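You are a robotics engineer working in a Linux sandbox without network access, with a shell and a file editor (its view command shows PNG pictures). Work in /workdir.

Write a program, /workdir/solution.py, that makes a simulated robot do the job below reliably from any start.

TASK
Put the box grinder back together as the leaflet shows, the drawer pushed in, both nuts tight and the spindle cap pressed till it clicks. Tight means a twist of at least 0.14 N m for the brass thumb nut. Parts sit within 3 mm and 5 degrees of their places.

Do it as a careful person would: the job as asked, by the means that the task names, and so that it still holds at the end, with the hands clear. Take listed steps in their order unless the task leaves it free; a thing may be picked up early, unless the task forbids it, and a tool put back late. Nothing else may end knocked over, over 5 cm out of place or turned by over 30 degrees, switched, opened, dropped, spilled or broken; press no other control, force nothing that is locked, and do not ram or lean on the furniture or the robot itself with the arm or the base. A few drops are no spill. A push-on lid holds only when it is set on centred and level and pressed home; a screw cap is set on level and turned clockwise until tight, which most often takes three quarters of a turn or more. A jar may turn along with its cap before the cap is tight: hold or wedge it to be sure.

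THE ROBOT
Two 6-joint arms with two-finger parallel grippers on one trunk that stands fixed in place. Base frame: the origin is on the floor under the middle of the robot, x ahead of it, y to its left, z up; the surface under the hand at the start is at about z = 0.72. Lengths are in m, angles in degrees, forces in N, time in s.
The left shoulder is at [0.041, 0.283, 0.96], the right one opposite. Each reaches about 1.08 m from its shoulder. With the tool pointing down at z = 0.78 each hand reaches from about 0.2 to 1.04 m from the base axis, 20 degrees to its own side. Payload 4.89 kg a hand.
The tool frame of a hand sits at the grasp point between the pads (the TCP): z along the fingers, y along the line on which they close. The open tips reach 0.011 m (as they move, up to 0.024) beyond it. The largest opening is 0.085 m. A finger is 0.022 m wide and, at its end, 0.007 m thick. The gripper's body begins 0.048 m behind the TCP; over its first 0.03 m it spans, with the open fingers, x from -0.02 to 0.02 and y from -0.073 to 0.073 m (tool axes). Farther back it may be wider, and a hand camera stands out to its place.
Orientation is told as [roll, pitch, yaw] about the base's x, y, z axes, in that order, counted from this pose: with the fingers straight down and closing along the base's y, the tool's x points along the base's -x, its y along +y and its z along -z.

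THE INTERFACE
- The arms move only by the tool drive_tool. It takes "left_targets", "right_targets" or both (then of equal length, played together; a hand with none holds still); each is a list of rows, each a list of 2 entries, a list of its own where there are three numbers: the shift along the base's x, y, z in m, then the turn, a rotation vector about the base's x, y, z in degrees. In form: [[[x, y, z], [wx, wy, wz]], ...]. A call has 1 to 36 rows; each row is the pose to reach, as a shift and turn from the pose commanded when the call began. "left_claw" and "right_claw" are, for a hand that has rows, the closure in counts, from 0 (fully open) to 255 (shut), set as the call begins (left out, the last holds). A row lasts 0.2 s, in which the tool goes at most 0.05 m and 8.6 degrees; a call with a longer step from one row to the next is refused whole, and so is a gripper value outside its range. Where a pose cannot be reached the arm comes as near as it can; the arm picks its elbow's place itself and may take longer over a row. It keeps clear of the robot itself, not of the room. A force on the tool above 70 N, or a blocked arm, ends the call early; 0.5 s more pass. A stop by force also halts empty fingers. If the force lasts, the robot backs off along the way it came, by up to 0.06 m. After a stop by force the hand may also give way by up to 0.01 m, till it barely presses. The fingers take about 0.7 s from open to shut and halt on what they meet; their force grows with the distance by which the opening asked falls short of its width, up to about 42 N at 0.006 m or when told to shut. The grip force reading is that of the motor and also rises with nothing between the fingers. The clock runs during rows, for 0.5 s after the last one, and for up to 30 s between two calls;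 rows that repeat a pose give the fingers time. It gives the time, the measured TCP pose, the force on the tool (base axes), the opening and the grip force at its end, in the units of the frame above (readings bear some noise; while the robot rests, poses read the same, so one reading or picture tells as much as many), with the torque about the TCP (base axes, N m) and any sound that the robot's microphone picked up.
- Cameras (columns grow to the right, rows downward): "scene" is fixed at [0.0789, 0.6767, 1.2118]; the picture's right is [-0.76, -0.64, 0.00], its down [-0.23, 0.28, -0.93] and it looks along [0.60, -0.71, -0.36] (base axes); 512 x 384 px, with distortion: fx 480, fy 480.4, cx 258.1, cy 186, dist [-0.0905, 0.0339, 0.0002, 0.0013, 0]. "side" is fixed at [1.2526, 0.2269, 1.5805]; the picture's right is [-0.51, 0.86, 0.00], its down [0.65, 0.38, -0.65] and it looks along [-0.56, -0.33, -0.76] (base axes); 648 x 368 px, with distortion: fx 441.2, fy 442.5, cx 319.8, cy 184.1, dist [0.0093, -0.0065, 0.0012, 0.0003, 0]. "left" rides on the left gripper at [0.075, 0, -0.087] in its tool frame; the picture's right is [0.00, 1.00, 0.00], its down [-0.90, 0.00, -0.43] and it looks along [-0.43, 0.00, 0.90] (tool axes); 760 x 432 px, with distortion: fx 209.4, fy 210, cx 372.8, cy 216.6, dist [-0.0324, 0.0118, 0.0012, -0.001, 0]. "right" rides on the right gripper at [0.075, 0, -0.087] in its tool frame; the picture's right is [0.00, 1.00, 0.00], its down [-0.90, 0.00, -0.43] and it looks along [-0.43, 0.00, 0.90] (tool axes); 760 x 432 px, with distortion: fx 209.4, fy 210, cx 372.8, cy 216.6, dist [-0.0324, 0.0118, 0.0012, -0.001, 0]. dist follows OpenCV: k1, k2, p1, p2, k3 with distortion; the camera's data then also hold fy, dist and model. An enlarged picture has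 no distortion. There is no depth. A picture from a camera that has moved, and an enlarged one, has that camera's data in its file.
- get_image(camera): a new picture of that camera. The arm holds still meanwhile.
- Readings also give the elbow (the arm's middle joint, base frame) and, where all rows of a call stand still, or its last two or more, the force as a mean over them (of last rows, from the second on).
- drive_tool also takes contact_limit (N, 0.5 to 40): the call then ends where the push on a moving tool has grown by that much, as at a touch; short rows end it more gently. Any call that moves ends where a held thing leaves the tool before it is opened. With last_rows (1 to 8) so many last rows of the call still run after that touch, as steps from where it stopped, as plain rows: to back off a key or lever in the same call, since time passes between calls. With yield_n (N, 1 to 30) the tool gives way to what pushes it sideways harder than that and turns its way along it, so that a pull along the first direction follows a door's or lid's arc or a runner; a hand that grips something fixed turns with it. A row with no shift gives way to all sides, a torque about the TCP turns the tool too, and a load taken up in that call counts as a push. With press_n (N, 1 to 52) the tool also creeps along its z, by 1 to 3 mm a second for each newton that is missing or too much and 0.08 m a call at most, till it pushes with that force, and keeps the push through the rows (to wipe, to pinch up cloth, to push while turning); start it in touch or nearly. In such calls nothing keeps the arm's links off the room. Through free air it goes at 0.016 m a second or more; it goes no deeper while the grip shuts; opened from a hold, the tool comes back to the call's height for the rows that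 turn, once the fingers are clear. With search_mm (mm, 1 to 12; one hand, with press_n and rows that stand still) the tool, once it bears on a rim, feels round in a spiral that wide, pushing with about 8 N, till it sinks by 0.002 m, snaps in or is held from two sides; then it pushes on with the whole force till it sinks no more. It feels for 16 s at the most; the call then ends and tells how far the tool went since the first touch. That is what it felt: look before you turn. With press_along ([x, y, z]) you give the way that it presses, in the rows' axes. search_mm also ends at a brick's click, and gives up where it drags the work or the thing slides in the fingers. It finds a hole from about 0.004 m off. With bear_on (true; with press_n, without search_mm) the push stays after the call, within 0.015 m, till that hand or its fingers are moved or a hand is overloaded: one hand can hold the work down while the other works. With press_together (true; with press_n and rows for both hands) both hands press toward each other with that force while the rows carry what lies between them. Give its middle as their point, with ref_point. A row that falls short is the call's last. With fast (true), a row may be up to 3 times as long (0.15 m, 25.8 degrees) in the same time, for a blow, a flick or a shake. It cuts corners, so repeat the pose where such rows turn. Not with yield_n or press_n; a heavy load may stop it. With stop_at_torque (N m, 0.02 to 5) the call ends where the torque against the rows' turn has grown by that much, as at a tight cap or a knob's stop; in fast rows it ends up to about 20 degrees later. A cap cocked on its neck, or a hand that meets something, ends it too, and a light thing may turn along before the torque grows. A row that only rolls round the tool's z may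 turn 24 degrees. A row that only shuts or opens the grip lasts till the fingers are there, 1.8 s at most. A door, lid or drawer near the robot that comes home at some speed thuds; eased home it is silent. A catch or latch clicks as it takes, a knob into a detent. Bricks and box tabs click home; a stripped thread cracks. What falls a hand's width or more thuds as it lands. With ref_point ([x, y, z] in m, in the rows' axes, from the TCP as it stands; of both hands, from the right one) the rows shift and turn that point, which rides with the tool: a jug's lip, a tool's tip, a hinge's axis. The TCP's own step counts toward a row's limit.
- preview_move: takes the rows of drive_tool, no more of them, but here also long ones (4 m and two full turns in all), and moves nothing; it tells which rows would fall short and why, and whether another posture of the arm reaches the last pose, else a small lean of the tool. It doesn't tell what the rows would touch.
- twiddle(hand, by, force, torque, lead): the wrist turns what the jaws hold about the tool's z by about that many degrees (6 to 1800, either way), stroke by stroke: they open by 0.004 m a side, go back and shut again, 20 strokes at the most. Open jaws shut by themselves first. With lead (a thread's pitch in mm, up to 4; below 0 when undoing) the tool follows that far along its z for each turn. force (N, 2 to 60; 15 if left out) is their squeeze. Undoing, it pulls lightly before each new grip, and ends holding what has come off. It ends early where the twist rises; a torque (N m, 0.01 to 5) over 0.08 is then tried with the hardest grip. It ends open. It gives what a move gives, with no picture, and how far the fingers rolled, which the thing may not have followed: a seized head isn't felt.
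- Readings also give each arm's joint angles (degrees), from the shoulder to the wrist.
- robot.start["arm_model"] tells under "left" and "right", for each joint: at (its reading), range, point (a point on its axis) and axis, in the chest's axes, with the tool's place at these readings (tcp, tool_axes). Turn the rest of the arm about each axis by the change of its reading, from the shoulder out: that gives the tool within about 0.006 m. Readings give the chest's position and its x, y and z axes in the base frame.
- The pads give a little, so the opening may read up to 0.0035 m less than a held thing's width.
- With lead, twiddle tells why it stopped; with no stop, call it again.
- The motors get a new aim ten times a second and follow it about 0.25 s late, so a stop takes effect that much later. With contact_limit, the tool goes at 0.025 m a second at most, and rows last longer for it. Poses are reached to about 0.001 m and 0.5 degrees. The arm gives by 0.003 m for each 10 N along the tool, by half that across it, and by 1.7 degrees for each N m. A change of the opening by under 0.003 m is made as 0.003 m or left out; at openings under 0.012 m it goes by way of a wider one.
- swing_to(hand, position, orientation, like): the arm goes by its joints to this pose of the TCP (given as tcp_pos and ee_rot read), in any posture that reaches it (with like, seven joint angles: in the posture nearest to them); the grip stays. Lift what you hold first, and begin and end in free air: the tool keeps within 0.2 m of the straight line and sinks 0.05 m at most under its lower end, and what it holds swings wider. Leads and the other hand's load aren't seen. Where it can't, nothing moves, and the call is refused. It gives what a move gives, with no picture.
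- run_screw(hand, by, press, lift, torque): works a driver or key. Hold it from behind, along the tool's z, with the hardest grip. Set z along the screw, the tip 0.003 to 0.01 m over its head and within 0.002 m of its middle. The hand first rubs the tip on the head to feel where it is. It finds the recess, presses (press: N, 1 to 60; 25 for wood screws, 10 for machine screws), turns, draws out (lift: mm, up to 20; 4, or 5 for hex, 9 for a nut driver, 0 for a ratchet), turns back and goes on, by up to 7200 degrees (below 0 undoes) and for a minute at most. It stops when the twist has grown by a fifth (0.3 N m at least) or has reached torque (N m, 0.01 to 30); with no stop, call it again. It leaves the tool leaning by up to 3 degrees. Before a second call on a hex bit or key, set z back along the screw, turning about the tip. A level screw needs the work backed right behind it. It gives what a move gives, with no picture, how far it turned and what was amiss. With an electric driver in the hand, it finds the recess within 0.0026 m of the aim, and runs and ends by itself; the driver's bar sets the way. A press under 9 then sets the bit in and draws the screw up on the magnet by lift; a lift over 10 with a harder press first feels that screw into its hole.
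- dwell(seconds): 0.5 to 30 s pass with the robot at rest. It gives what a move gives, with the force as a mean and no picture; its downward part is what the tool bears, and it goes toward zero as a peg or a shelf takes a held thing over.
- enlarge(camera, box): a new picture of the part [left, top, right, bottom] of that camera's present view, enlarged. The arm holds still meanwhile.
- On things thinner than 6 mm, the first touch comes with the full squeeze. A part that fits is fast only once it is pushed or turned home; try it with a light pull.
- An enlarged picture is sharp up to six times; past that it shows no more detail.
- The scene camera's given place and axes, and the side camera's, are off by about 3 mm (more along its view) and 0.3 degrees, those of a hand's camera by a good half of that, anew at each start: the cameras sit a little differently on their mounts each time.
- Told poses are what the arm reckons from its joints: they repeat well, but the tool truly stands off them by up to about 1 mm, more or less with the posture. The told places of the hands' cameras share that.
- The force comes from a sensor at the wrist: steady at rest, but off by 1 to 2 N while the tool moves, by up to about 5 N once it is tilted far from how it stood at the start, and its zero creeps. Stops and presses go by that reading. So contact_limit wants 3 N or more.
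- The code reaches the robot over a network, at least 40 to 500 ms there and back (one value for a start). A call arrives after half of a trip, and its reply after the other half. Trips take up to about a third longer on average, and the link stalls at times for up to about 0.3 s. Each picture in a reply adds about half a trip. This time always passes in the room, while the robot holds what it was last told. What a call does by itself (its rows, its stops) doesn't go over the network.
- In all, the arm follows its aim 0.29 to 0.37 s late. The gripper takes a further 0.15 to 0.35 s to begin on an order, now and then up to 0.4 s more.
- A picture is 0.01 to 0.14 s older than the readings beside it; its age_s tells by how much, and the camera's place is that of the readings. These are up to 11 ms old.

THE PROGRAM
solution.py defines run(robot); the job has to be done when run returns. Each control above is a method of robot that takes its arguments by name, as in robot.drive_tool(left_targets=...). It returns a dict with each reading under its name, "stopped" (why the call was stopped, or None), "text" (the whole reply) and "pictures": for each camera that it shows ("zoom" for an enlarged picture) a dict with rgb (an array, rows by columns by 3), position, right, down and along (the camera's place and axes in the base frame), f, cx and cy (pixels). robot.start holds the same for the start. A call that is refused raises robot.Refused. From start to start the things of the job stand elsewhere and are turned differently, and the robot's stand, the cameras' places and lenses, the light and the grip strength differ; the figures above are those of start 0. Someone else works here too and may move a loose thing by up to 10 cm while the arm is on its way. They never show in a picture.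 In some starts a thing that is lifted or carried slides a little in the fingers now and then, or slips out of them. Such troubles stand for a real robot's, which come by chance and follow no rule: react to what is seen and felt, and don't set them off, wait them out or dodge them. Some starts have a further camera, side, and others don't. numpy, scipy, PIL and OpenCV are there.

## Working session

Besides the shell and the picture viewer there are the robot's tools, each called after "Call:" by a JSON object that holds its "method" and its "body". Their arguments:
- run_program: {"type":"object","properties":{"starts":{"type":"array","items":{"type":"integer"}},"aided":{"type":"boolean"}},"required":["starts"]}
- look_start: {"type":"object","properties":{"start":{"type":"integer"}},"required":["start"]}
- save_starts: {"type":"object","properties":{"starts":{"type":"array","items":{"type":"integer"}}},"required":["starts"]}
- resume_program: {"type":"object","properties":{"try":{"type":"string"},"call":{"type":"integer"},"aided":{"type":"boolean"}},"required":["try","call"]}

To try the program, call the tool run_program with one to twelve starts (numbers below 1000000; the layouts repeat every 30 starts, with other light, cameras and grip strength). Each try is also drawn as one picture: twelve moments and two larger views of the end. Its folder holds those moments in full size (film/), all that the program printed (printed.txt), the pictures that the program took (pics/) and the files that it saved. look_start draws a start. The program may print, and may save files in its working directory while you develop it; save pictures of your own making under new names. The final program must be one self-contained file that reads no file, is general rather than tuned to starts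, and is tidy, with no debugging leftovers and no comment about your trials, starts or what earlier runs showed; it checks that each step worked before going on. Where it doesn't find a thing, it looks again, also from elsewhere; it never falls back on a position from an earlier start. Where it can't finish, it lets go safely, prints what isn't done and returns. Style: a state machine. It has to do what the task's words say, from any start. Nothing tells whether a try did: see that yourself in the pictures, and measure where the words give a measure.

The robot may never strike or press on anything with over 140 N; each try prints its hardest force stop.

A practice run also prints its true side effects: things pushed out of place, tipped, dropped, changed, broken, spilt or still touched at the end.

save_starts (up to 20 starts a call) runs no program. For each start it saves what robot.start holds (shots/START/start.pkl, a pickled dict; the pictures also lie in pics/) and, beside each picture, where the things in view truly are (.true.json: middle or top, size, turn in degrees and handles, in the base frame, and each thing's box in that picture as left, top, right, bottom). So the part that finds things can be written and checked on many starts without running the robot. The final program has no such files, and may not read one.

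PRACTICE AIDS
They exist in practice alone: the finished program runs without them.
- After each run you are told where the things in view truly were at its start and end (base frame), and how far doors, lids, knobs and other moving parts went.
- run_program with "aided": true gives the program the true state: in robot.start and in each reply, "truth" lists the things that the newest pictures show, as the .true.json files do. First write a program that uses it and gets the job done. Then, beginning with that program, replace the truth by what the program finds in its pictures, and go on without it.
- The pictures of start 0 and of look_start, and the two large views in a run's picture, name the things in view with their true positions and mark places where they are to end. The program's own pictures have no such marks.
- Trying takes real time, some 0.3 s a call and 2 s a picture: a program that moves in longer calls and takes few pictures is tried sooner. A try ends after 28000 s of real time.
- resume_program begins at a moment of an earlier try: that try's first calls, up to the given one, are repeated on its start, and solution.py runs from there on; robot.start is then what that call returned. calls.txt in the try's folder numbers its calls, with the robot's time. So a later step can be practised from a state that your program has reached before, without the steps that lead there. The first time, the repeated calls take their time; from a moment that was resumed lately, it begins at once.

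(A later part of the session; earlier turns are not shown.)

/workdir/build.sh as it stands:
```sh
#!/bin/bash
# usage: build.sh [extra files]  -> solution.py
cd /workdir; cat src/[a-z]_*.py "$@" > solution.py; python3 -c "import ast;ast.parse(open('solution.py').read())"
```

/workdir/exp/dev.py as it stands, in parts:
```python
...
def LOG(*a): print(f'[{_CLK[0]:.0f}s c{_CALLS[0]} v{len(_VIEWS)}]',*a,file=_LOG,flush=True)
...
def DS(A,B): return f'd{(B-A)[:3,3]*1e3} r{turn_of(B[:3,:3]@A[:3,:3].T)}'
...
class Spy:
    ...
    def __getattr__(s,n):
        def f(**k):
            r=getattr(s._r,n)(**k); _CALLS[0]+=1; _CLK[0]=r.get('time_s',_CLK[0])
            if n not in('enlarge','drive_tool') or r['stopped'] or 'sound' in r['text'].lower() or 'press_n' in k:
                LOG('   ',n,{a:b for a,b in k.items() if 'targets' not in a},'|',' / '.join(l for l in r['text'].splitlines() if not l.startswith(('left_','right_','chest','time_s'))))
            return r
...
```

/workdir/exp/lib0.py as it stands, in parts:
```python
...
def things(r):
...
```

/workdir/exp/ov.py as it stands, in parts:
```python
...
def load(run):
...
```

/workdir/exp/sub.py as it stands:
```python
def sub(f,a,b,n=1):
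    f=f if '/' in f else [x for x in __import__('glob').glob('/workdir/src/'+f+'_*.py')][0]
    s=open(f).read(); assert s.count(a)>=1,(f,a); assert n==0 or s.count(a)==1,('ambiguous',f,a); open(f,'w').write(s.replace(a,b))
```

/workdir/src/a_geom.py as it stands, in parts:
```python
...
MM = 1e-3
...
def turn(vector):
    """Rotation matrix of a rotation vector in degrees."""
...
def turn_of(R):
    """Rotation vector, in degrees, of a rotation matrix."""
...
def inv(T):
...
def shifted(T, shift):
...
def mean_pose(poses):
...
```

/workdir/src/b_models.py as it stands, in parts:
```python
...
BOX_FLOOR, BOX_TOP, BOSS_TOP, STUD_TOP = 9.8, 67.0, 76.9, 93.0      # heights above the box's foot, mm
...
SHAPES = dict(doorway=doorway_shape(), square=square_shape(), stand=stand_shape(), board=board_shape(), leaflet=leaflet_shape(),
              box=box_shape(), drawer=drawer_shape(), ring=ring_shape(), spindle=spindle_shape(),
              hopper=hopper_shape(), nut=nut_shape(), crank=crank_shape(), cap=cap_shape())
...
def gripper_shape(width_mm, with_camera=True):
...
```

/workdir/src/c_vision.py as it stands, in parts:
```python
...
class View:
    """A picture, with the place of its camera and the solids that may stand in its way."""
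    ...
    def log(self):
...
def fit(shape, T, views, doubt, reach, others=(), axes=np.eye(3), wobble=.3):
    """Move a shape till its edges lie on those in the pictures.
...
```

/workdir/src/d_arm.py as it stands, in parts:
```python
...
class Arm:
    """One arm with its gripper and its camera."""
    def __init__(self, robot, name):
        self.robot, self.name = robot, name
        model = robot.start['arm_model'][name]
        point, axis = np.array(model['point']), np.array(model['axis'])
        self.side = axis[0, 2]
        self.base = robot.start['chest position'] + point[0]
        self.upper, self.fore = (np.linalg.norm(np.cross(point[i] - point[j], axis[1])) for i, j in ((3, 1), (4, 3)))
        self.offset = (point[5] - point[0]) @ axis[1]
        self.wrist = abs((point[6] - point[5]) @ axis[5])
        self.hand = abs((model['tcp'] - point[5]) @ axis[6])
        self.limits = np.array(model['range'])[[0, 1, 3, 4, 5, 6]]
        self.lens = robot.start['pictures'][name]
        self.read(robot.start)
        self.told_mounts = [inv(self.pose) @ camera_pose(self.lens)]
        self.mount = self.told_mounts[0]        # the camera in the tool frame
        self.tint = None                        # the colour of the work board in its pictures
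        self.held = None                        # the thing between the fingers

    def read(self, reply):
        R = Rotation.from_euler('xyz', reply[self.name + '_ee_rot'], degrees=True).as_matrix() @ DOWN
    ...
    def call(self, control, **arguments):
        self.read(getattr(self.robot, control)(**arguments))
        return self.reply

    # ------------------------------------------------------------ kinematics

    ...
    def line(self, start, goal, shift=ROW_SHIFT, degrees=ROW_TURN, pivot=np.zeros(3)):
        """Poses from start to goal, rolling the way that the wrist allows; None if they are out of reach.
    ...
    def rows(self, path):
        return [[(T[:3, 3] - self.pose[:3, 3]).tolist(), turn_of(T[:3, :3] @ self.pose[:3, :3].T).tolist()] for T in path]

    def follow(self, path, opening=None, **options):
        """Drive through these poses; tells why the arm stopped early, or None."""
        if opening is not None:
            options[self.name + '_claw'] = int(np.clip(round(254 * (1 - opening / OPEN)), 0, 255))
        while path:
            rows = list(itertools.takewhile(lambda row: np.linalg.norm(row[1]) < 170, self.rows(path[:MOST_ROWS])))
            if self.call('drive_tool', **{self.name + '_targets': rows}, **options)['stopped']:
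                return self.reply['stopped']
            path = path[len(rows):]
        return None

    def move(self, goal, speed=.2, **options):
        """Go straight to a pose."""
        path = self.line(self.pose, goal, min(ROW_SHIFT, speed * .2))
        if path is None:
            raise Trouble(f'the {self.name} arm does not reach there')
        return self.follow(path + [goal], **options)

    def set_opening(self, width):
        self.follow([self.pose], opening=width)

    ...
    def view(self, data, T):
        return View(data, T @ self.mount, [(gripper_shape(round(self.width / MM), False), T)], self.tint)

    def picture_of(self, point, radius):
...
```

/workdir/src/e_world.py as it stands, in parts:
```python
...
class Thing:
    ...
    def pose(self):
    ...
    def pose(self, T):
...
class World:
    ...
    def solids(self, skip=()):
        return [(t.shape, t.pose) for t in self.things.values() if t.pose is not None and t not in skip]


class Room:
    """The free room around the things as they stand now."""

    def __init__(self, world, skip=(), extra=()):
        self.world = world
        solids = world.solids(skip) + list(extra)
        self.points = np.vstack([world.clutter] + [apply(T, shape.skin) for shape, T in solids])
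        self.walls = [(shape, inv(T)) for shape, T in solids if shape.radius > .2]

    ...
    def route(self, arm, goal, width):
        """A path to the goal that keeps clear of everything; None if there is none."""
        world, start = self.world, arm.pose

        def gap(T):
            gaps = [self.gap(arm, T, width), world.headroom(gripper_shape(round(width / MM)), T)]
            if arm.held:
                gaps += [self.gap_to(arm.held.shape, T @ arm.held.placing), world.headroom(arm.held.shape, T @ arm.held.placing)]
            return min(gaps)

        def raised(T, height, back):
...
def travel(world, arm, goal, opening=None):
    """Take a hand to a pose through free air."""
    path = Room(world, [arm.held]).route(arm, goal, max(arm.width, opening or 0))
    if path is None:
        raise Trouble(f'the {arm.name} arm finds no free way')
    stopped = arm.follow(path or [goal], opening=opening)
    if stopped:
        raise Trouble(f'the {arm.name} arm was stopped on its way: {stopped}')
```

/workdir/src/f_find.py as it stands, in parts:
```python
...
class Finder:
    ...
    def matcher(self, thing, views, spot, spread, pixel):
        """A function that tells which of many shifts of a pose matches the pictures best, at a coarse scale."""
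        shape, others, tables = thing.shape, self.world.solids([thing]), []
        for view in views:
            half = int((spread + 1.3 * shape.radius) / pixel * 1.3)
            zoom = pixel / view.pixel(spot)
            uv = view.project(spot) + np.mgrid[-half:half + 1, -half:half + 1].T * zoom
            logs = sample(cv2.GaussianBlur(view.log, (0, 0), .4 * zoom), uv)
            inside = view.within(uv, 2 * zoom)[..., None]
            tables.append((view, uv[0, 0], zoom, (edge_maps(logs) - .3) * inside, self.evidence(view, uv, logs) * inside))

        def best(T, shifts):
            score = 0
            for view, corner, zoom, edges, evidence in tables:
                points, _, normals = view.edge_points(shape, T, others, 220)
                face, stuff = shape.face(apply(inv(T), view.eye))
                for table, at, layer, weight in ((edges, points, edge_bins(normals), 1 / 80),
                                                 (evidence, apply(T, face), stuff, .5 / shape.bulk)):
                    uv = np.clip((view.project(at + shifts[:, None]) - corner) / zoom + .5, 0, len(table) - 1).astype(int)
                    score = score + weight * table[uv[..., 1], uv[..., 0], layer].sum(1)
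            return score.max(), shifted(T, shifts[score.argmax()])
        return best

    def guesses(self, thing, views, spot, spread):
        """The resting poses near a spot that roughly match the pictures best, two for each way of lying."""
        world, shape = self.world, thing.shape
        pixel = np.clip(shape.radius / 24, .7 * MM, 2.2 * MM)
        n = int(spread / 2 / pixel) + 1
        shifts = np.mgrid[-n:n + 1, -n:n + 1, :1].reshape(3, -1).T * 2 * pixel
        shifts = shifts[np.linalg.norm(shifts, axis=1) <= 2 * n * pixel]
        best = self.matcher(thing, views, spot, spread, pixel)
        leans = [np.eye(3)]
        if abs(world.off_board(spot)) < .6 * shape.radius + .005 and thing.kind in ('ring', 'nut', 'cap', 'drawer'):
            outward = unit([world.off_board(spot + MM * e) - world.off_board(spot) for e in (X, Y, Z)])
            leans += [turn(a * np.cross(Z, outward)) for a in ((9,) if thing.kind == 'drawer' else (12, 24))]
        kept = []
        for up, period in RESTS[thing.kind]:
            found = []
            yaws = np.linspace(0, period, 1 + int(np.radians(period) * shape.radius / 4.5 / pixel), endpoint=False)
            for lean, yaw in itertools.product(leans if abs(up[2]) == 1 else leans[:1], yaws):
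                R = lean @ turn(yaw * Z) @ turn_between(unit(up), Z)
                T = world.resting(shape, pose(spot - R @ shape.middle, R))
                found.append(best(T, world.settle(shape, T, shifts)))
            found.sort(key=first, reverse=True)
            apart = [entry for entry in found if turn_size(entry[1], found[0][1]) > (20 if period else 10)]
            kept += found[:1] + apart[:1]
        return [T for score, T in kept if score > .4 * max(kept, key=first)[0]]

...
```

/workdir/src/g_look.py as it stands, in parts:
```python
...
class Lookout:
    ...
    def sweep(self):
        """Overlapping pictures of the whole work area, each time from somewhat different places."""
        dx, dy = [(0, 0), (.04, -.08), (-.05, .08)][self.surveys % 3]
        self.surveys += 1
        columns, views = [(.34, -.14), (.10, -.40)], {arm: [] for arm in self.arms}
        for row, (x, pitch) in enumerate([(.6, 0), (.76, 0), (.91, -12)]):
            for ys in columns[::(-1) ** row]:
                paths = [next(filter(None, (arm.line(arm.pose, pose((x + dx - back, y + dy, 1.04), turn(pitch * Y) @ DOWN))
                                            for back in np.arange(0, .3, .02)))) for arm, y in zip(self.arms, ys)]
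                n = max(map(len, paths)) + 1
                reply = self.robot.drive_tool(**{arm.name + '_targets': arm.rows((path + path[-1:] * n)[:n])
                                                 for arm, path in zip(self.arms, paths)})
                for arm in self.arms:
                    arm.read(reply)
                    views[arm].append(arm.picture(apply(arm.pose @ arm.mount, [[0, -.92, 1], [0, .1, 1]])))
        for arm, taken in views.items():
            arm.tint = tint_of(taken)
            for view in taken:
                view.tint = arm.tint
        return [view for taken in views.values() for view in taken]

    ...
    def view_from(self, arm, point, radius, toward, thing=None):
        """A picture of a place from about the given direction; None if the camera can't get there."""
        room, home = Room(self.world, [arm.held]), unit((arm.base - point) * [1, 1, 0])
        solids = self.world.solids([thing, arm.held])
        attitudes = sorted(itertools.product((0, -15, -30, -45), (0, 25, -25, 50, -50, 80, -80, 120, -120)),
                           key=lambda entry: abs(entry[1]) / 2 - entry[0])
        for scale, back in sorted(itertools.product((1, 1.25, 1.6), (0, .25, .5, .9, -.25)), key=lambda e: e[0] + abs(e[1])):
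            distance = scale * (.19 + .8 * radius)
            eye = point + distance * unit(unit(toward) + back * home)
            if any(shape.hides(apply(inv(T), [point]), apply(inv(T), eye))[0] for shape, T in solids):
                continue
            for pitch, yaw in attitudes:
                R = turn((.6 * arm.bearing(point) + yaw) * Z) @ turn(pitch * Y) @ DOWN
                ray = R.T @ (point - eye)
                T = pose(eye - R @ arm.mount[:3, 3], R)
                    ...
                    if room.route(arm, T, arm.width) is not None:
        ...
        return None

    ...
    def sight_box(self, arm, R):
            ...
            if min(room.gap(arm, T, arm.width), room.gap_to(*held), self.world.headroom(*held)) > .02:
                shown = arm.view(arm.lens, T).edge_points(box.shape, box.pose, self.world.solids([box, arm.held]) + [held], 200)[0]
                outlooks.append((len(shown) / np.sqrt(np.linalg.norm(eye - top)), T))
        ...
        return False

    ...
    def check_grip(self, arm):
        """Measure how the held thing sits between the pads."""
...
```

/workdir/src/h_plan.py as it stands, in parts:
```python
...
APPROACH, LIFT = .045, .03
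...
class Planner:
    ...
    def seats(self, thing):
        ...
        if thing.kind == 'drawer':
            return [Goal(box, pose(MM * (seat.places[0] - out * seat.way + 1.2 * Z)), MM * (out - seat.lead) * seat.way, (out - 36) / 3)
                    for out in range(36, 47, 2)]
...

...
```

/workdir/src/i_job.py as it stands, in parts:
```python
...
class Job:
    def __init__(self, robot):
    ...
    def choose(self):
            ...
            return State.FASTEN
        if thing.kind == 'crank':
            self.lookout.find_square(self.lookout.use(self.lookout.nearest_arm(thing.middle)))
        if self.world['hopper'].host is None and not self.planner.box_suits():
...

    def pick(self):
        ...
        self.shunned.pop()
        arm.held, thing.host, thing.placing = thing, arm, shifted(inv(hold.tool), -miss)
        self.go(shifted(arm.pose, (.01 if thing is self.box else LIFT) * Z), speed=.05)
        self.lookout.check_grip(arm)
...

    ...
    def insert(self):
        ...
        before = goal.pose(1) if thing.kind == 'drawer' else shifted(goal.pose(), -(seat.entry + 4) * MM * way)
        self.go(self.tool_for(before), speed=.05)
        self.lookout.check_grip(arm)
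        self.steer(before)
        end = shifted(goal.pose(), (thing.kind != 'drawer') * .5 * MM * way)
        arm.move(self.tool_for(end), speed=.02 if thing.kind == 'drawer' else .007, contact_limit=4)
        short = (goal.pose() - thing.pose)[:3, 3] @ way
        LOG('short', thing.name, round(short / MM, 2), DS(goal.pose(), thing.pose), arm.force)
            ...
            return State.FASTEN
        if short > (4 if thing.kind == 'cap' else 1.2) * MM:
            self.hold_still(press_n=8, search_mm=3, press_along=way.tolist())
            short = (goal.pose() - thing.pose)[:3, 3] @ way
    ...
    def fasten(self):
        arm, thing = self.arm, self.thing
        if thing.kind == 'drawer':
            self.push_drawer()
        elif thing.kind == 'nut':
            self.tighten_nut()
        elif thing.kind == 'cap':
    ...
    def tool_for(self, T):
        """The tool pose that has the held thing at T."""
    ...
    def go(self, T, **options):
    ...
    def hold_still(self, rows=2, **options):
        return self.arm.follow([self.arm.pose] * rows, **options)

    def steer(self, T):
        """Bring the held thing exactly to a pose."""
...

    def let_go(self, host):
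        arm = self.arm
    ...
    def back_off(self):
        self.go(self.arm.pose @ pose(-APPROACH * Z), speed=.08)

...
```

```bash
cd /workdir && cat > exp/o5.py <<'EOF'
import sys; exec(open('/workdir/exp/ov.py').read().split("if __name__")[0])
L,V=load('017_start33'); out=pickle.load(open('runs/017_start33/steps.pkl','rb')); B=pose((.690,-.0128,.7296),turn(77.5*Z)); sh=SHAPES['box']
B=fit(sh,B,[V[1]],(2,2,2,.3,.3,1),4,wobble=.01); B=fit(sh,B,[V[1]],(2,2,2,.3,.3,1),2,wobble=.01); c0=out[0][7]; r0=out[0][6]
for i,(d,w,n,o,cmd,rot,r,c) in enumerate(out):
    T=fit(sh,B,[V[i+1]],(2,2,2,.001,.001,.001),2,wobble=.001); true=(c-c0)[:3,3]-(T-B)[:3,3]
    print(f'{i:2d} cmd',cmd/MM,'true-cmd',(true-cmd)/MM,'cam-true',((c-c0)[:3,3]-true)/MM,'read-true',((r-r0)[:3,3]-true)/MM,'rz %.2f %.2f'%(rot[2],turn_of(c[:3,:3]@c0[:3,:3].T)[2]))
EOF
python3 exp/o5.py | sed 's/  */ /g;s/\[ /[/g'
```

```text
 0 cmd [0. 0. 0.] true-cmd [0.01 0. -0.02] cam-true [-0.01 -0. 0.02] read-true [-0.01 -0. 0.02] rz 0.00 0.00
 1 cmd [0.2 0. 0. ] true-cmd [-0.19 -0. -0.05] cam-true [-0.04 -0.03 0. ] read-true [-0.11 0. 0.05] rz 0.00 -0.00
 2 cmd [0.4 0. 0. ] true-cmd [-0.37 -0.01 -0.04] cam-true [-0.05 -0.04 -0.04] read-true [-0.03 0.01 0.04] rz 0.00 -0.00
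 3 cmd [0.6 0. 0. ] true-cmd [-0.57 -0. -0.05] cam-true [-0.05 -0.07 -0.05] read-true [-0.03 0. 0.05] rz 0.00 -0.01
 4 cmd [0.8 0. 0. ] true-cmd [-0.77 0.01 -0.03] cam-true [-0.04 -0.08 -0.08] read-true [-0.03 -0.01 0.03] rz 0.00 -0.01
 5 cmd [1. 0. 0.] true-cmd [-0.96 -0.02 -0.05] cam-true [-0.05 -0.07 -0.06] read-true [-0.04 0.02 0.05] rz 0.00 -0.01
 6 cmd [1.2 0. 0. ] true-cmd [-0.09 -0.11 0.02] cam-true [0.14 0.02 -0.02] read-true [-0.01 0.31 0.48] rz 0.00 -0.02
 7 cmd [1.4 0. 0. ] true-cmd [-0.27 -0.1 0.02] cam-true [0.1 0.03 0.01] read-true [-0.03 0.3 0.48] rz 0.00 -0.02
 8 cmd [1.6 0. 0. ] true-cmd [-0.46 -0.08 0.04] cam-true [0.09 0.02 0.02] read-true [-0.04 0.28 0.46] rz 0.00 -0.02
 9 cmd [1.8 0. 0. ] true-cmd [-0.67 -0.08 0.02] cam-true [0.09 0.04 0.06] read-true [-0.03 0.38 0.48] rz 0.00 -0.02
10 cmd [2. 0. 0.] true-cmd [-0.9 -0.1 0.05] cam-true [0.1 0.07 0.05] read-true [-0. 0.3 0.45] rz 0.00 -0.02
11 cmd [2.2 0. 0. ] true-cmd [-0.1 -0.2 -0.04] cam-true [0.03 -0.01 0.35] read-true [0. 0.5 0.44] rz 0.00 -0.02
12 cmd [2.4 0. 0. ] true-cmd [-0.32 -0.19 -0. ] cam-true [0.05 0.01 0.31] read-true [0.02 0.49 0.5 ] rz 0.00 -0.02
13 cmd [2.6 0. 0. ] true-cmd [-0.49 -0.18 -0.01] cam-true [0.02 0.02 0.32] read-true [-0.01 0.48 0.51] rz 0.00 -0.02
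14 cmd [2.8 0. 0. ] true-cmd [-0.7 -0.18 -0.02] cam-true [0.03 0.04 0.32] read-true [-0. 0.48 0.42] rz 0.00 -0.02
15 cmd [3. 0. 0.] true-cmd [-0.1 0.48 -0.09] cam-true [-0.23 0.29 0.14] read-true [-0.2 0.32 0.29] rz 0.00 -0.02
16 cmd [3.2 0. 0. ] true-cmd [-0.33 0.47 -0.03] cam-true [-0.18 0.21 0.09] read-true [-0.17 0.33 0.23] rz 0.00 -0.02
17 cmd [3. 0. 0.] true-cmd [-0.13 0.5 -0.02] cam-true [-0.18 0.18 0.07] read-true [-0.17 0.3 0.22] rz 0.00 -0.02
18 cmd [2.8 0. 0. ] true-cmd [0.06 0.48 -0.05] cam-true [-0.17 0.2 0.1 ] read-true [-0.16 0.32 0.25] rz 0.00 -0.02
19 cmd [2.6 0. 0. ] true-cmd [-0.49 -0.19 0.04] cam-true [-0.12 0.17 0.13] read-true [-0.11 0.29 0.56] rz 0.00 -0.02
20 cmd [2.4 0. 0. ] true-cmd [-0.26 -0.14 -0.02] cam-true [-0.05 0.12 0.19] read-true [-0.14 0.34 0.52] rz 0.00 -0.01
21 cmd [2.2 0. 0. ] true-cmd [-0.07 -0.14 -0.02] cam-true [-0.05 0.22 0.2 ] read-true [-0.13 0.34 0.52] rz 0.00 -0.01
22 cmd [2. 0. 0.] true-cmd [0.12 -0.16 -0.01] cam-true [-0.04 0.15 0.19] read-true [-0.12 0.36 0.51] rz 0.00 -0.01
23 cmd [1.8 0. 0. ] true-cmd [0.33 -0.15 -0.03] cam-true [-0.05 0.13 0.22] read-true [-0.13 0.35 0.53] rz 0.00 -0.01
24 cmd [1.6 0. 0. ] true-cmd [0.53 -0.14 -0.01] cam-true [-0.06 0.13 0.21] read-true [-0.13 0.34 0.51] rz 0.00 -0.01
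25 cmd [1.4 0. 0. ] true-cmd [0.01 0.61 0.02] cam-true [-0.42 0.08 -0. ] read-true [-0.21 0.19 0.48] rz 0.00 0.00
26 cmd [1.2 0. 0. ] true-cmd [-0.56 -0.16 0.05] cam-true [-0.11 0.32 0.09] read-true [-0.04 0.36 0.35] rz 0.00 -0.02
27 cmd [1. 0. 0.] true-cmd [-0.32 -0.12 -0.01] cam-true [-0.06 0.37 0.15] read-true [-0.08 0.32 0.31] rz 0.00 -0.02
28 cmd [0.8 0. 0. ] true-cmd [-0.12 -0.12 0. ] cam-true [-0.06 0.37 0.14] read-true [-0.08 0.32 0.3 ] rz 0.00 -0.02
29 cmd [0.8 -2.87 0. ] true-cmd [-0.15 -0.18 -0.01] cam-true [-0.17 0.33 -0.08] read-true [-0.15 0.25 0.11] rz 0.00 -0.02
30 cmd [0.8 -2.18 0. ] true-cmd [-0.11 -0.83 0.08] cam-true [-0.19 0.29 -0.07] read-true [-0.19 0.31 0.12] rz 0.00 -0.02
31 cmd [0.8 -1.04 0. ] true-cmd [-0.12 -0.46 0.06] cam-true [-0.06 0.04 0.17] read-true [0.12 -0.01 0.34] rz 0.00 -0.01
32 cmd [0.8 0.41 0. ] true-cmd [-0.08 -0.49 0.08] cam-true [0.09 0.03 0.24] read-true [0.08 0.38 0.42] rz 0.00 -0.01
33 cmd [0.8 -1. 0. ] true-cmd [-0.13 -0.12 0.02] cam-true [-0.06 0.15 0.1 ] read-true [0.03 0.22 0.38] rz 0.00 -0.01
34 cmd [0.8 0.79 0. ] true-cmd [-0.08 -0.49 0.15] cam-true [-0.02 0.17 -0.02] read-true [-0.12 0.11 0.35] rz 0.00 -0.00
35 cmd [0.8 -1.55 0. ] true-cmd [-0.13 0.41 0.07] cam-true [-0.07 0.07 0.15] read-true [-0.17 0.34 0.23] rz 0.00 -0.03
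36 cmd [0.8 -3.3 0. ] true-cmd [-0.26 -0.4 0.1 ] cam-true [-0.03 0.18 0.22] read-true [0.16 0.3 0.2 ] rz 0.00 -0.01
37 cmd [0.8 -0.87 0. ] true-cmd [-0.09 0.18 0.2 ] cam-true [-0.08 -0.07 0.03] read-true [-0.01 0.19 0.3 ] rz 0.00 -0.01
38 cmd [0.8 -1.99 0. ] true-cmd [-0.16 -0.2 0.06] cam-true [-0.22 0.12 0.16] read-true [0.06 0.29 0.34] rz 0.00 -0.02
39 cmd [0.8 -2.65 0. ] true-cmd [-0.15 0.52 0.14] cam-true [-0.22 0.07 0.18] read-true [0.05 0.23 0.26] rz 0.00 -0.01
40 cmd [0.8 -4.04 0. ] true-cmd [-0.19 0.4 0.11] cam-true [0.11 0.08 0.1 ] read-true [-0.01 0.14 0.29] rz 0.00 -0.02
41 cmd [0.8 -3.03 0. ] true-cmd [-0.16 -0.57 0.12] cam-true [0.09 0.15 0.1 ] read-true [-0.04 0.11 0.28] rz 0.00 -0.02
42 cmd [0.8 -5.36 0. ] true-cmd [-0.26 0.27 0.05] cam-true [-0.13 -0.05 0.16] read-true [-0.14 0.09 0.35] rz 0.00 -0.02
43 cmd [0.8 -6.97 0. ] true-cmd [-0.31 0.43 0.02] cam-true [-0.07 0.29 0.2 ] read-true [0.01 0.34 0.38] rz 0.00 -0.03
44 cmd [0.8 -9.92 0. ] true-cmd [0.37 0.02 0.14] cam-true [-0.24 0.21 0.28] read-true [-0.17 0.2 0.46] rz 0.00 -0.03
45 cmd [0.8 -9.92 10. ] true-cmd [0.4 -0.07 -0.22] cam-true [-0.04 0.24 0.07] read-true [0.1 0.19 0.22] rz 0.00 -0.00
46 cmd [0.8 -9.92 0. ] true-cmd [0.01 0.28 0.31] cam-true [0.02 0.18 0.21] read-true [0.09 0.14 0.09] rz 0.00 -0.01
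47 cmd [0.8 -9.92 10. ] true-cmd [0.19 0.05 -0.18] cam-true [-0.26 0.12 0.29] read-true [-0.09 0.26 0.38] rz 0.00 -0.01
48 cmd [0.8 -9.92 0. ] true-cmd [0.27 -0.06 0.21] cam-true [-0.06 0.22 0.08] read-true [-0.17 0.18 0.19] rz 0.00 -0.01
49 cmd [0.8 -9.92 10. ] true-cmd [0.33 -0.2 0.39] cam-true [-0.3 0.23 0.22] read-true [-0.13 0.31 0.61] rz 0.00 -0.03
50 cmd [0.8 -9.92 0. ] true-cmd [0.02 0.03 0.53] cam-true [-0.06 0.33 0.19] read-true [-0.02 0.38 0.17] rz 0.00 -0.01
51 cmd [0.8 -9.92 0. ] true-cmd [0.03 0.05 0.57] cam-true [-0.06 0.3 0.25] read-true [-0.03 0.36 0.23] rz 0.15 -0.01
52 cmd [0.8 -9.92 0. ] true-cmd [0.02 0.04 0.58] cam-true [-0.06 0.31 0.24] read-true [-0.02 0.37 0.22] rz 0.30 -0.01
53 cmd [0.8 -9.92 0. ] true-cmd [0.05 0.02 0.58] cam-true [-0.11 0.3 0.21] read-true [-0.05 0.4 0.22] rz 0.45 0.49
54 cmd [0.8 -9.92 0. ] true-cmd [0.03 0.03 0.61] cam-true [-0.1 0.29 0.18] read-true [-0.03 0.38 0.19] rz 0.60 0.49
55 cmd [0.8 -9.92 0. ] true-cmd [0.03 0.03 0.61] cam-true [-0.09 0.29 0.18] read-true [-0.03 0.38 0.19] rz 0.75 0.49
56 cmd [0.8 -9.92 0. ] true-cmd [0.06 -0.01 0.61] cam-true [-0.02 0.16 0.08] read-true [-0.06 0.33 0.19] rz 0.90 0.98
57 cmd [0.8 -9.92 0. ] true-cmd [0.06 0.01 0.58] cam-true [-0.03 0.14 0.11] read-true [-0.06 0.3 0.22] rz 1.05 0.98
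58 cmd [0.8 -9.92 0. ] true-cmd [0.05 -0.01 0.58] cam-true [-0.02 0.16 0.1 ] read-true [-0.05 0.32 0.22] rz 1.20 0.98
59 cmd [1.72 -9.47 5. ] true-cmd [-0.22 -0.05 0.5 ] cam-true [-0.26 0.14 0.39] read-true [-0.01 0.42 0.5 ] rz 1.20 0.99
60 cmd [1.81 -9.91 0. ] true-cmd [-0.31 0.36 0.42] cam-true [0.12 0.17 0.05] read-true [-0.1 0.15 0.28] rz 1.20 0.99
61 cmd [1.13 -8.97 5. ] true-cmd [-0.1 -0.24 0.23] cam-true [0.13 0.05 0.37] read-true [0.07 0.32 0.37] rz 1.20 1.00
62 cmd [1.16 -9.74 0. ] true-cmd [-0.2 0.46 0.19] cam-true [0.18 0.12 0.19] read-true [0.04 0.38 0.21] rz 1.20 0.99
63 cmd [1.41 -9.19 5. ] true-cmd [-0.28 -0.16 0.24] cam-true [0.11 0.18 0.14] read-true [-0.03 0.35 0.36] rz 1.20 0.99
64 cmd [1.63 -8.35 0. ] true-cmd [0.22 -0.27 0.28] cam-true [-0.33 0.16 0.1 ] read-true [-0.05 0.32 0.42] rz 1.20 0.98
65 cmd [0.71 -8.3 5. ] true-cmd [-0.04 -0.04 0.04] cam-true [-0.01 0.14 0.07] read-true [-0.07 0.14 0.36] rz 1.20 0.98
66 cmd [0.63 -9.17 0. ] true-cmd [-0.3 -0.27 0.19] cam-true [0.11 0.1 -0.09] read-true [-0.03 0.25 0.41] rz 1.20 1.00
```

```bash
cd /workdir
python3 - <<'EOF'
exec(open('/workdir/exp/sub.py').read())
sub('d','''        self.told_mounts = [''','''        self.aim = self.pose                    # the pose last commanded, around which the tool comes to rest
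        self.told_mounts = [''')
sub('d','''        self.read(getattr(self.robot, control)(**arguments))
        return self.reply
''','''        self.read(getattr(self.robot, control)(**arguments))
        self.aim = self.pose
        return self.reply
''')
sub('d','''        return [[(T[:3, 3] - self.pose[:3, 3]).tolist(), turn_of(T[:3, :3] @ self.pose[:3, :3].T).tolist()] for T in path]
''','''        return [[(T[:3, 3] - self.aim[:3, 3]).tolist(), turn_of(T[:3, :3] @ self.aim[:3, :3].T).tolist()] for T in path]
''')
sub('d','''            if self.call('drive_tool', **{self.name + '_targets': rows}, **options)['stopped']:
                return self.reply['stopped']
            path = path[len(rows):]
''','''            if self.call('drive_tool', **{self.name + '_targets': rows}, **options)['stopped'] or 'press_n' in options:
                return self.reply['stopped']
            end, path = path[len(rows) - 1], path[len(rows):]
            if np.linalg.norm((end - self.pose)[:3, 3]) < .005:
                self.aim = mean_pose([end] * 3 + [self.pose]) if np.linalg.norm(rows[-1][0]) > .004 else end
''')
sub('d','path = self.line(self.pose, goal, min','path = self.line(self.aim, goal, min')
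sub('d','self.follow([self.pose], opening=width)','self.follow([self.aim], opening=width)')
sub('d','''        return View(data, T @ self.mount, [(gripper_shape(round(self.width / MM), False), T)], self.tint)
''','''        held = [(self.held.shape, T @ self.held.placing)] if self.held else []
        return View(data, T @ self.mount, [(gripper_shape(round(self.width / MM), False), T)] + held, self.tint)
''')
sub('d','''        self.held = None                        # the thing between the fingers
''','''        self.held = None                        # the thing between the fingers
        self.held_width = 0.0
''')
sub('e','''        return [(t.shape, t.pose) for t in self.things.values() if t.pose is not None and t not in skip]''','''        """Shapes and poses of the things that stand about, without these and whatever is being carried."""
        carried = [t for t in self.things.values() if isinstance(t.host, Arm)]
        return [(t.shape, t.pose) for t in self.things.values()
                if t.pose is not None and t not in (*skip, *carried) and t.host not in carried]''')
sub('e','''    def __init__(self, world, skip=(), extra=()):
        self.world = world
        solids = world.solids(skip) + list(extra)
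''','''    def __init__(self, world, skip=()):
        self.world = world
        solids = world.solids(skip)
''')
sub('e','world, start = self.world, arm.pose','world, start = self.world, arm.aim')
sub('e','Room(world, [arm.held]).route','Room(world).route')
sub('g','Room(self.world, [arm.held])','Room(self.world)',0)
sub('g','self.world.solids([thing, arm.held])','self.world.solids([thing])')
sub('g','self.world.solids([box, arm.held]) + [held], 200)','self.world.solids([box]), 200)')
sub('g','''        found = []
        for T, doubt, bonus''','''        view.solids, found = view.solids[:1], []
        for T, doubt, bonus''')
sub('g','arm.line(arm.pose, pose((x + dx','arm.line(arm.aim, pose((x + dx')
sub('g','''                    arm.read(reply)
''','''                    arm.read(reply)
                    arm.aim = arm.pose
''')
sub('h','seat.way + 1.2 * Z))','seat.way + 2.2 * Z))')
sub('i','''        self.go(self.tool_for(before), speed=.05)
        self.lookout.check_grip(arm)
        self.steer(before)
        end = shifted(goal.pose(), (thing.kind != 'drawer') * .5 * MM * way)
        arm.move(self.tool_for(end), speed=.02 if thing.kind == 'drawer' else .007, contact_limit=4)
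''','''        self.go(self.tool_for(before), speed=.05)
        LOG('before', DS(before, thing.pose))
        end = shifted(goal.pose(), (thing.kind != 'drawer') * MM * way)
        arm.move(self.tool_for(end), speed=.015 if thing.kind == 'drawer' else .007, contact_limit=4)
''')
sub('i','''        if short > (4 if thing.kind == 'cap' else 1.2) * MM:
            self.hold_still(''','''        if thing.kind != 'drawer' and short > (4 if thing.kind == 'cap' else 1.2) * MM:
            self.hold_still(''')
sub('i','''        if thing.kind == 'crank':
            self.go(self.tool_for(self.box''','''        if thing.kind == 'drawer':
            arm.move(shifted(arm.aim, -.0025 * Z), speed=.005, contact_limit=3)
        if thing.kind == 'crank':
            self.go(self.tool_for(self.box''')
s=open('/workdir/src/i_job.py').read(); a=s.index('    def steer('); b=s.index('    def let_go('); open('/workdir/src/i_job.py','w').write(s[:a]+s[b:])
sub('i','[self.arm.pose] * rows','[self.arm.aim] * rows')
sub('i','self.go(self.arm.pose @ pose(-APPROACH * Z), speed=.08)','self.go(self.arm.aim @ pose(-APPROACH * Z), speed=.08)')
sub('i','self.go(shifted(arm.pose, (.01','self.go(shifted(arm.aim, (.01')
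sub('i','arm.held, thing.host, thing.placing = thing, arm, shifted(inv(hold.tool), -miss)','arm.held, arm.held_width, thing.host, thing.placing = thing, arm.width, arm, shifted(inv(hold.tool), -miss)')
sub('/workdir/exp/dev.py',"' / '.join(l for l in r['text'].splitlines() if not l.startswith(('left_','right_','chest','time_s'))))","' / '.join(l.split('; the commanded')[0] for l in r['text'].splitlines() if not l.startswith(('left_','right_','chest','time_s')) and 'joints allow' not in l).replace('the force on the tool changed by as much as was asked','touch'))")
sub('/workdir/exp/dev.py',"if 'targets' not in a}","if 'targets' not in a and 'along' not in a}")
EOF
./build.sh exp/dev.py exp/t_job.py
```

```text
(no output)
```

Call:
{"method": "run_program", "body": {"starts": [31,33]}}

```text
start 31: the program ran to its end; ended at 165 s after 85 calls; force stops 0; side effects: grinder ring is still touched; picture: runs/018_start31/film.png
truly, at the start (base frame, m): grinder box middle [0.732, -0.114, 0.775], turned 172.0 degrees; grounds drawer middle [0.662, 0.035, 0.75], turned -11.0 degrees; burr ring middle [0.698, 0.229, 0.739], turned 70.0 degrees; burr spindle middle [0.908, -0.205, 0.772], turned 37.0 degrees; grinder hopper middle [0.883, 0.209, 0.751], turned -1.0 degrees; grinder crank middle [0.796, -0.339, 0.744], turned 147.0 degrees; brass thumb nut middle [0.757, -0.232, 0.736], turned 124.0 degrees; brass thumb nut middle [0.727, -0.292, 0.736], turned 176.0 degrees; spindle cap middle [0.877, -0.337, 0.737], turned 86.0 degrees; blue shorts middle [0.926, 0.433, 0.752], its own corners (two of the hem, then the upper outer ends) [[0.913, 0.387, 0.721], [1.039, 0.399, 0.721], [1.044, 0.507, 0.726], [0.913, 0.533, 0.723]], the middle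 of its top edge [1.003, 0.458, 0.721], 18% lying open; sandwich press switch middle [0.72, -0.759, 0.928], turned to -7.0 degrees (shut -7.0, open 7.0)
truly, at the end (base frame, m): grinder box middle [0.726, -0.095, 0.775], turned 172.0 degrees; grounds drawer middle [0.729, -0.072, 0.761], turned 172.0 degrees; burr ring middle [0.501, 0.4, 1.027], turned 0.0 degrees; burr spindle middle [0.908, -0.205, 0.772], turned 37.0 degrees; grinder hopper middle [0.883, 0.21, 0.751], turned -1.0 degrees; grinder crank middle [0.795, -0.339, 0.744], turned 147.0 degrees; brass thumb nut middle [0.757, -0.232, 0.736], turned 124.0 degrees; brass thumb nut middle [0.727, -0.292, 0.736], turned 176.0 degrees; spindle cap middle [0.877, -0.337, 0.737], turned 86.0 degrees; sandwich press switch middle [0.72, -0.759, 0.928], turned to -7.0 degrees (shut -7.0, open 7.0)
truly, parts that move: sandwich press switch turns from -7 (shut) to 7 (open) degrees: -7 at the start, -7 to -7 on the way, -7 at the end; kitchen scale tare button slides from 0 (shut) to 2 (open) mm: -0 at the start, -0 to -0 on the way, -0 at the end
insert: the ring does not go in
not done: ring, spindle, hopper, first nut, second nut, crank, cap

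start 33: the program ran to its end; ended at 703 s after 228 calls; force stops 0; side effects: grinder crank is still touched; picture: runs/018_start33/film.png
truly, at the start (base frame, m): grinder box middle [0.689, -0.013, 0.775], turned 77.0 degrees; grounds drawer middle [0.606, -0.146, 0.749], turned -91.0 degrees; burr ring middle [0.611, 0.133, 0.737], turned 45.0 degrees; burr spindle middle [0.944, 0.024, 0.764], turned 5.0 degrees; grinder hopper middle [0.825, 0.275, 0.751], turned 0.0 degrees; grinder crank middle [0.906, -0.185, 0.744], turned -112.0 degrees; brass thumb nut middle [0.72, -0.337, 0.727], turned 77.0 degrees; brass thumb nut middle [0.807, -0.323, 0.727], turned -179.0 degrees; spindle cap middle [0.864, -0.271, 0.737], turned 142.0 degrees
truly, at the end (base frame, m): grinder box middle [0.667, -0.043, 0.775], turned 11.0 degrees; grounds drawer middle [0.671, -0.066, 0.761], turned 11.0 degrees; burr ring middle [0.667, -0.042, 0.807], turned 11.0 degrees; burr spindle middle [0.667, -0.042, 0.832], turned 1.0 degrees; grinder hopper middle [0.667, -0.042, 0.829], turned 56.0 degrees; grinder crank middle [0.537, -0.4, 1.038], turned 0.0 degrees; brass thumb nut middle [0.629, -0.099, 0.818], turned 56.0 degrees; brass thumb nut middle [0.705, 0.014, 0.818], turned -167.0 degrees; spindle cap middle [0.864, -0.271, 0.737], turned 142.0 degrees; sandwich press switch middle [0.67, -0.709, 0.928], turned to -7.0 degrees (shut -7.0, open 7.0)
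truly, parts that move: sandwich press switch turns from -7 (shut) to 7 (open) degrees: -7 at the start, -7 to -7 on the way, -7 at the end; kitchen scale tare button slides from 0 (shut) to 2 (open) mm: -0 at the start, -0 to -0 on the way, -0 at the end; sandwich press plate turns from 0 (shut) to 100 (open) degrees: -0 at the start, -0 to -0 on the way, -0 at the end
insert: the crank does not go in
not done: crank, cap
```

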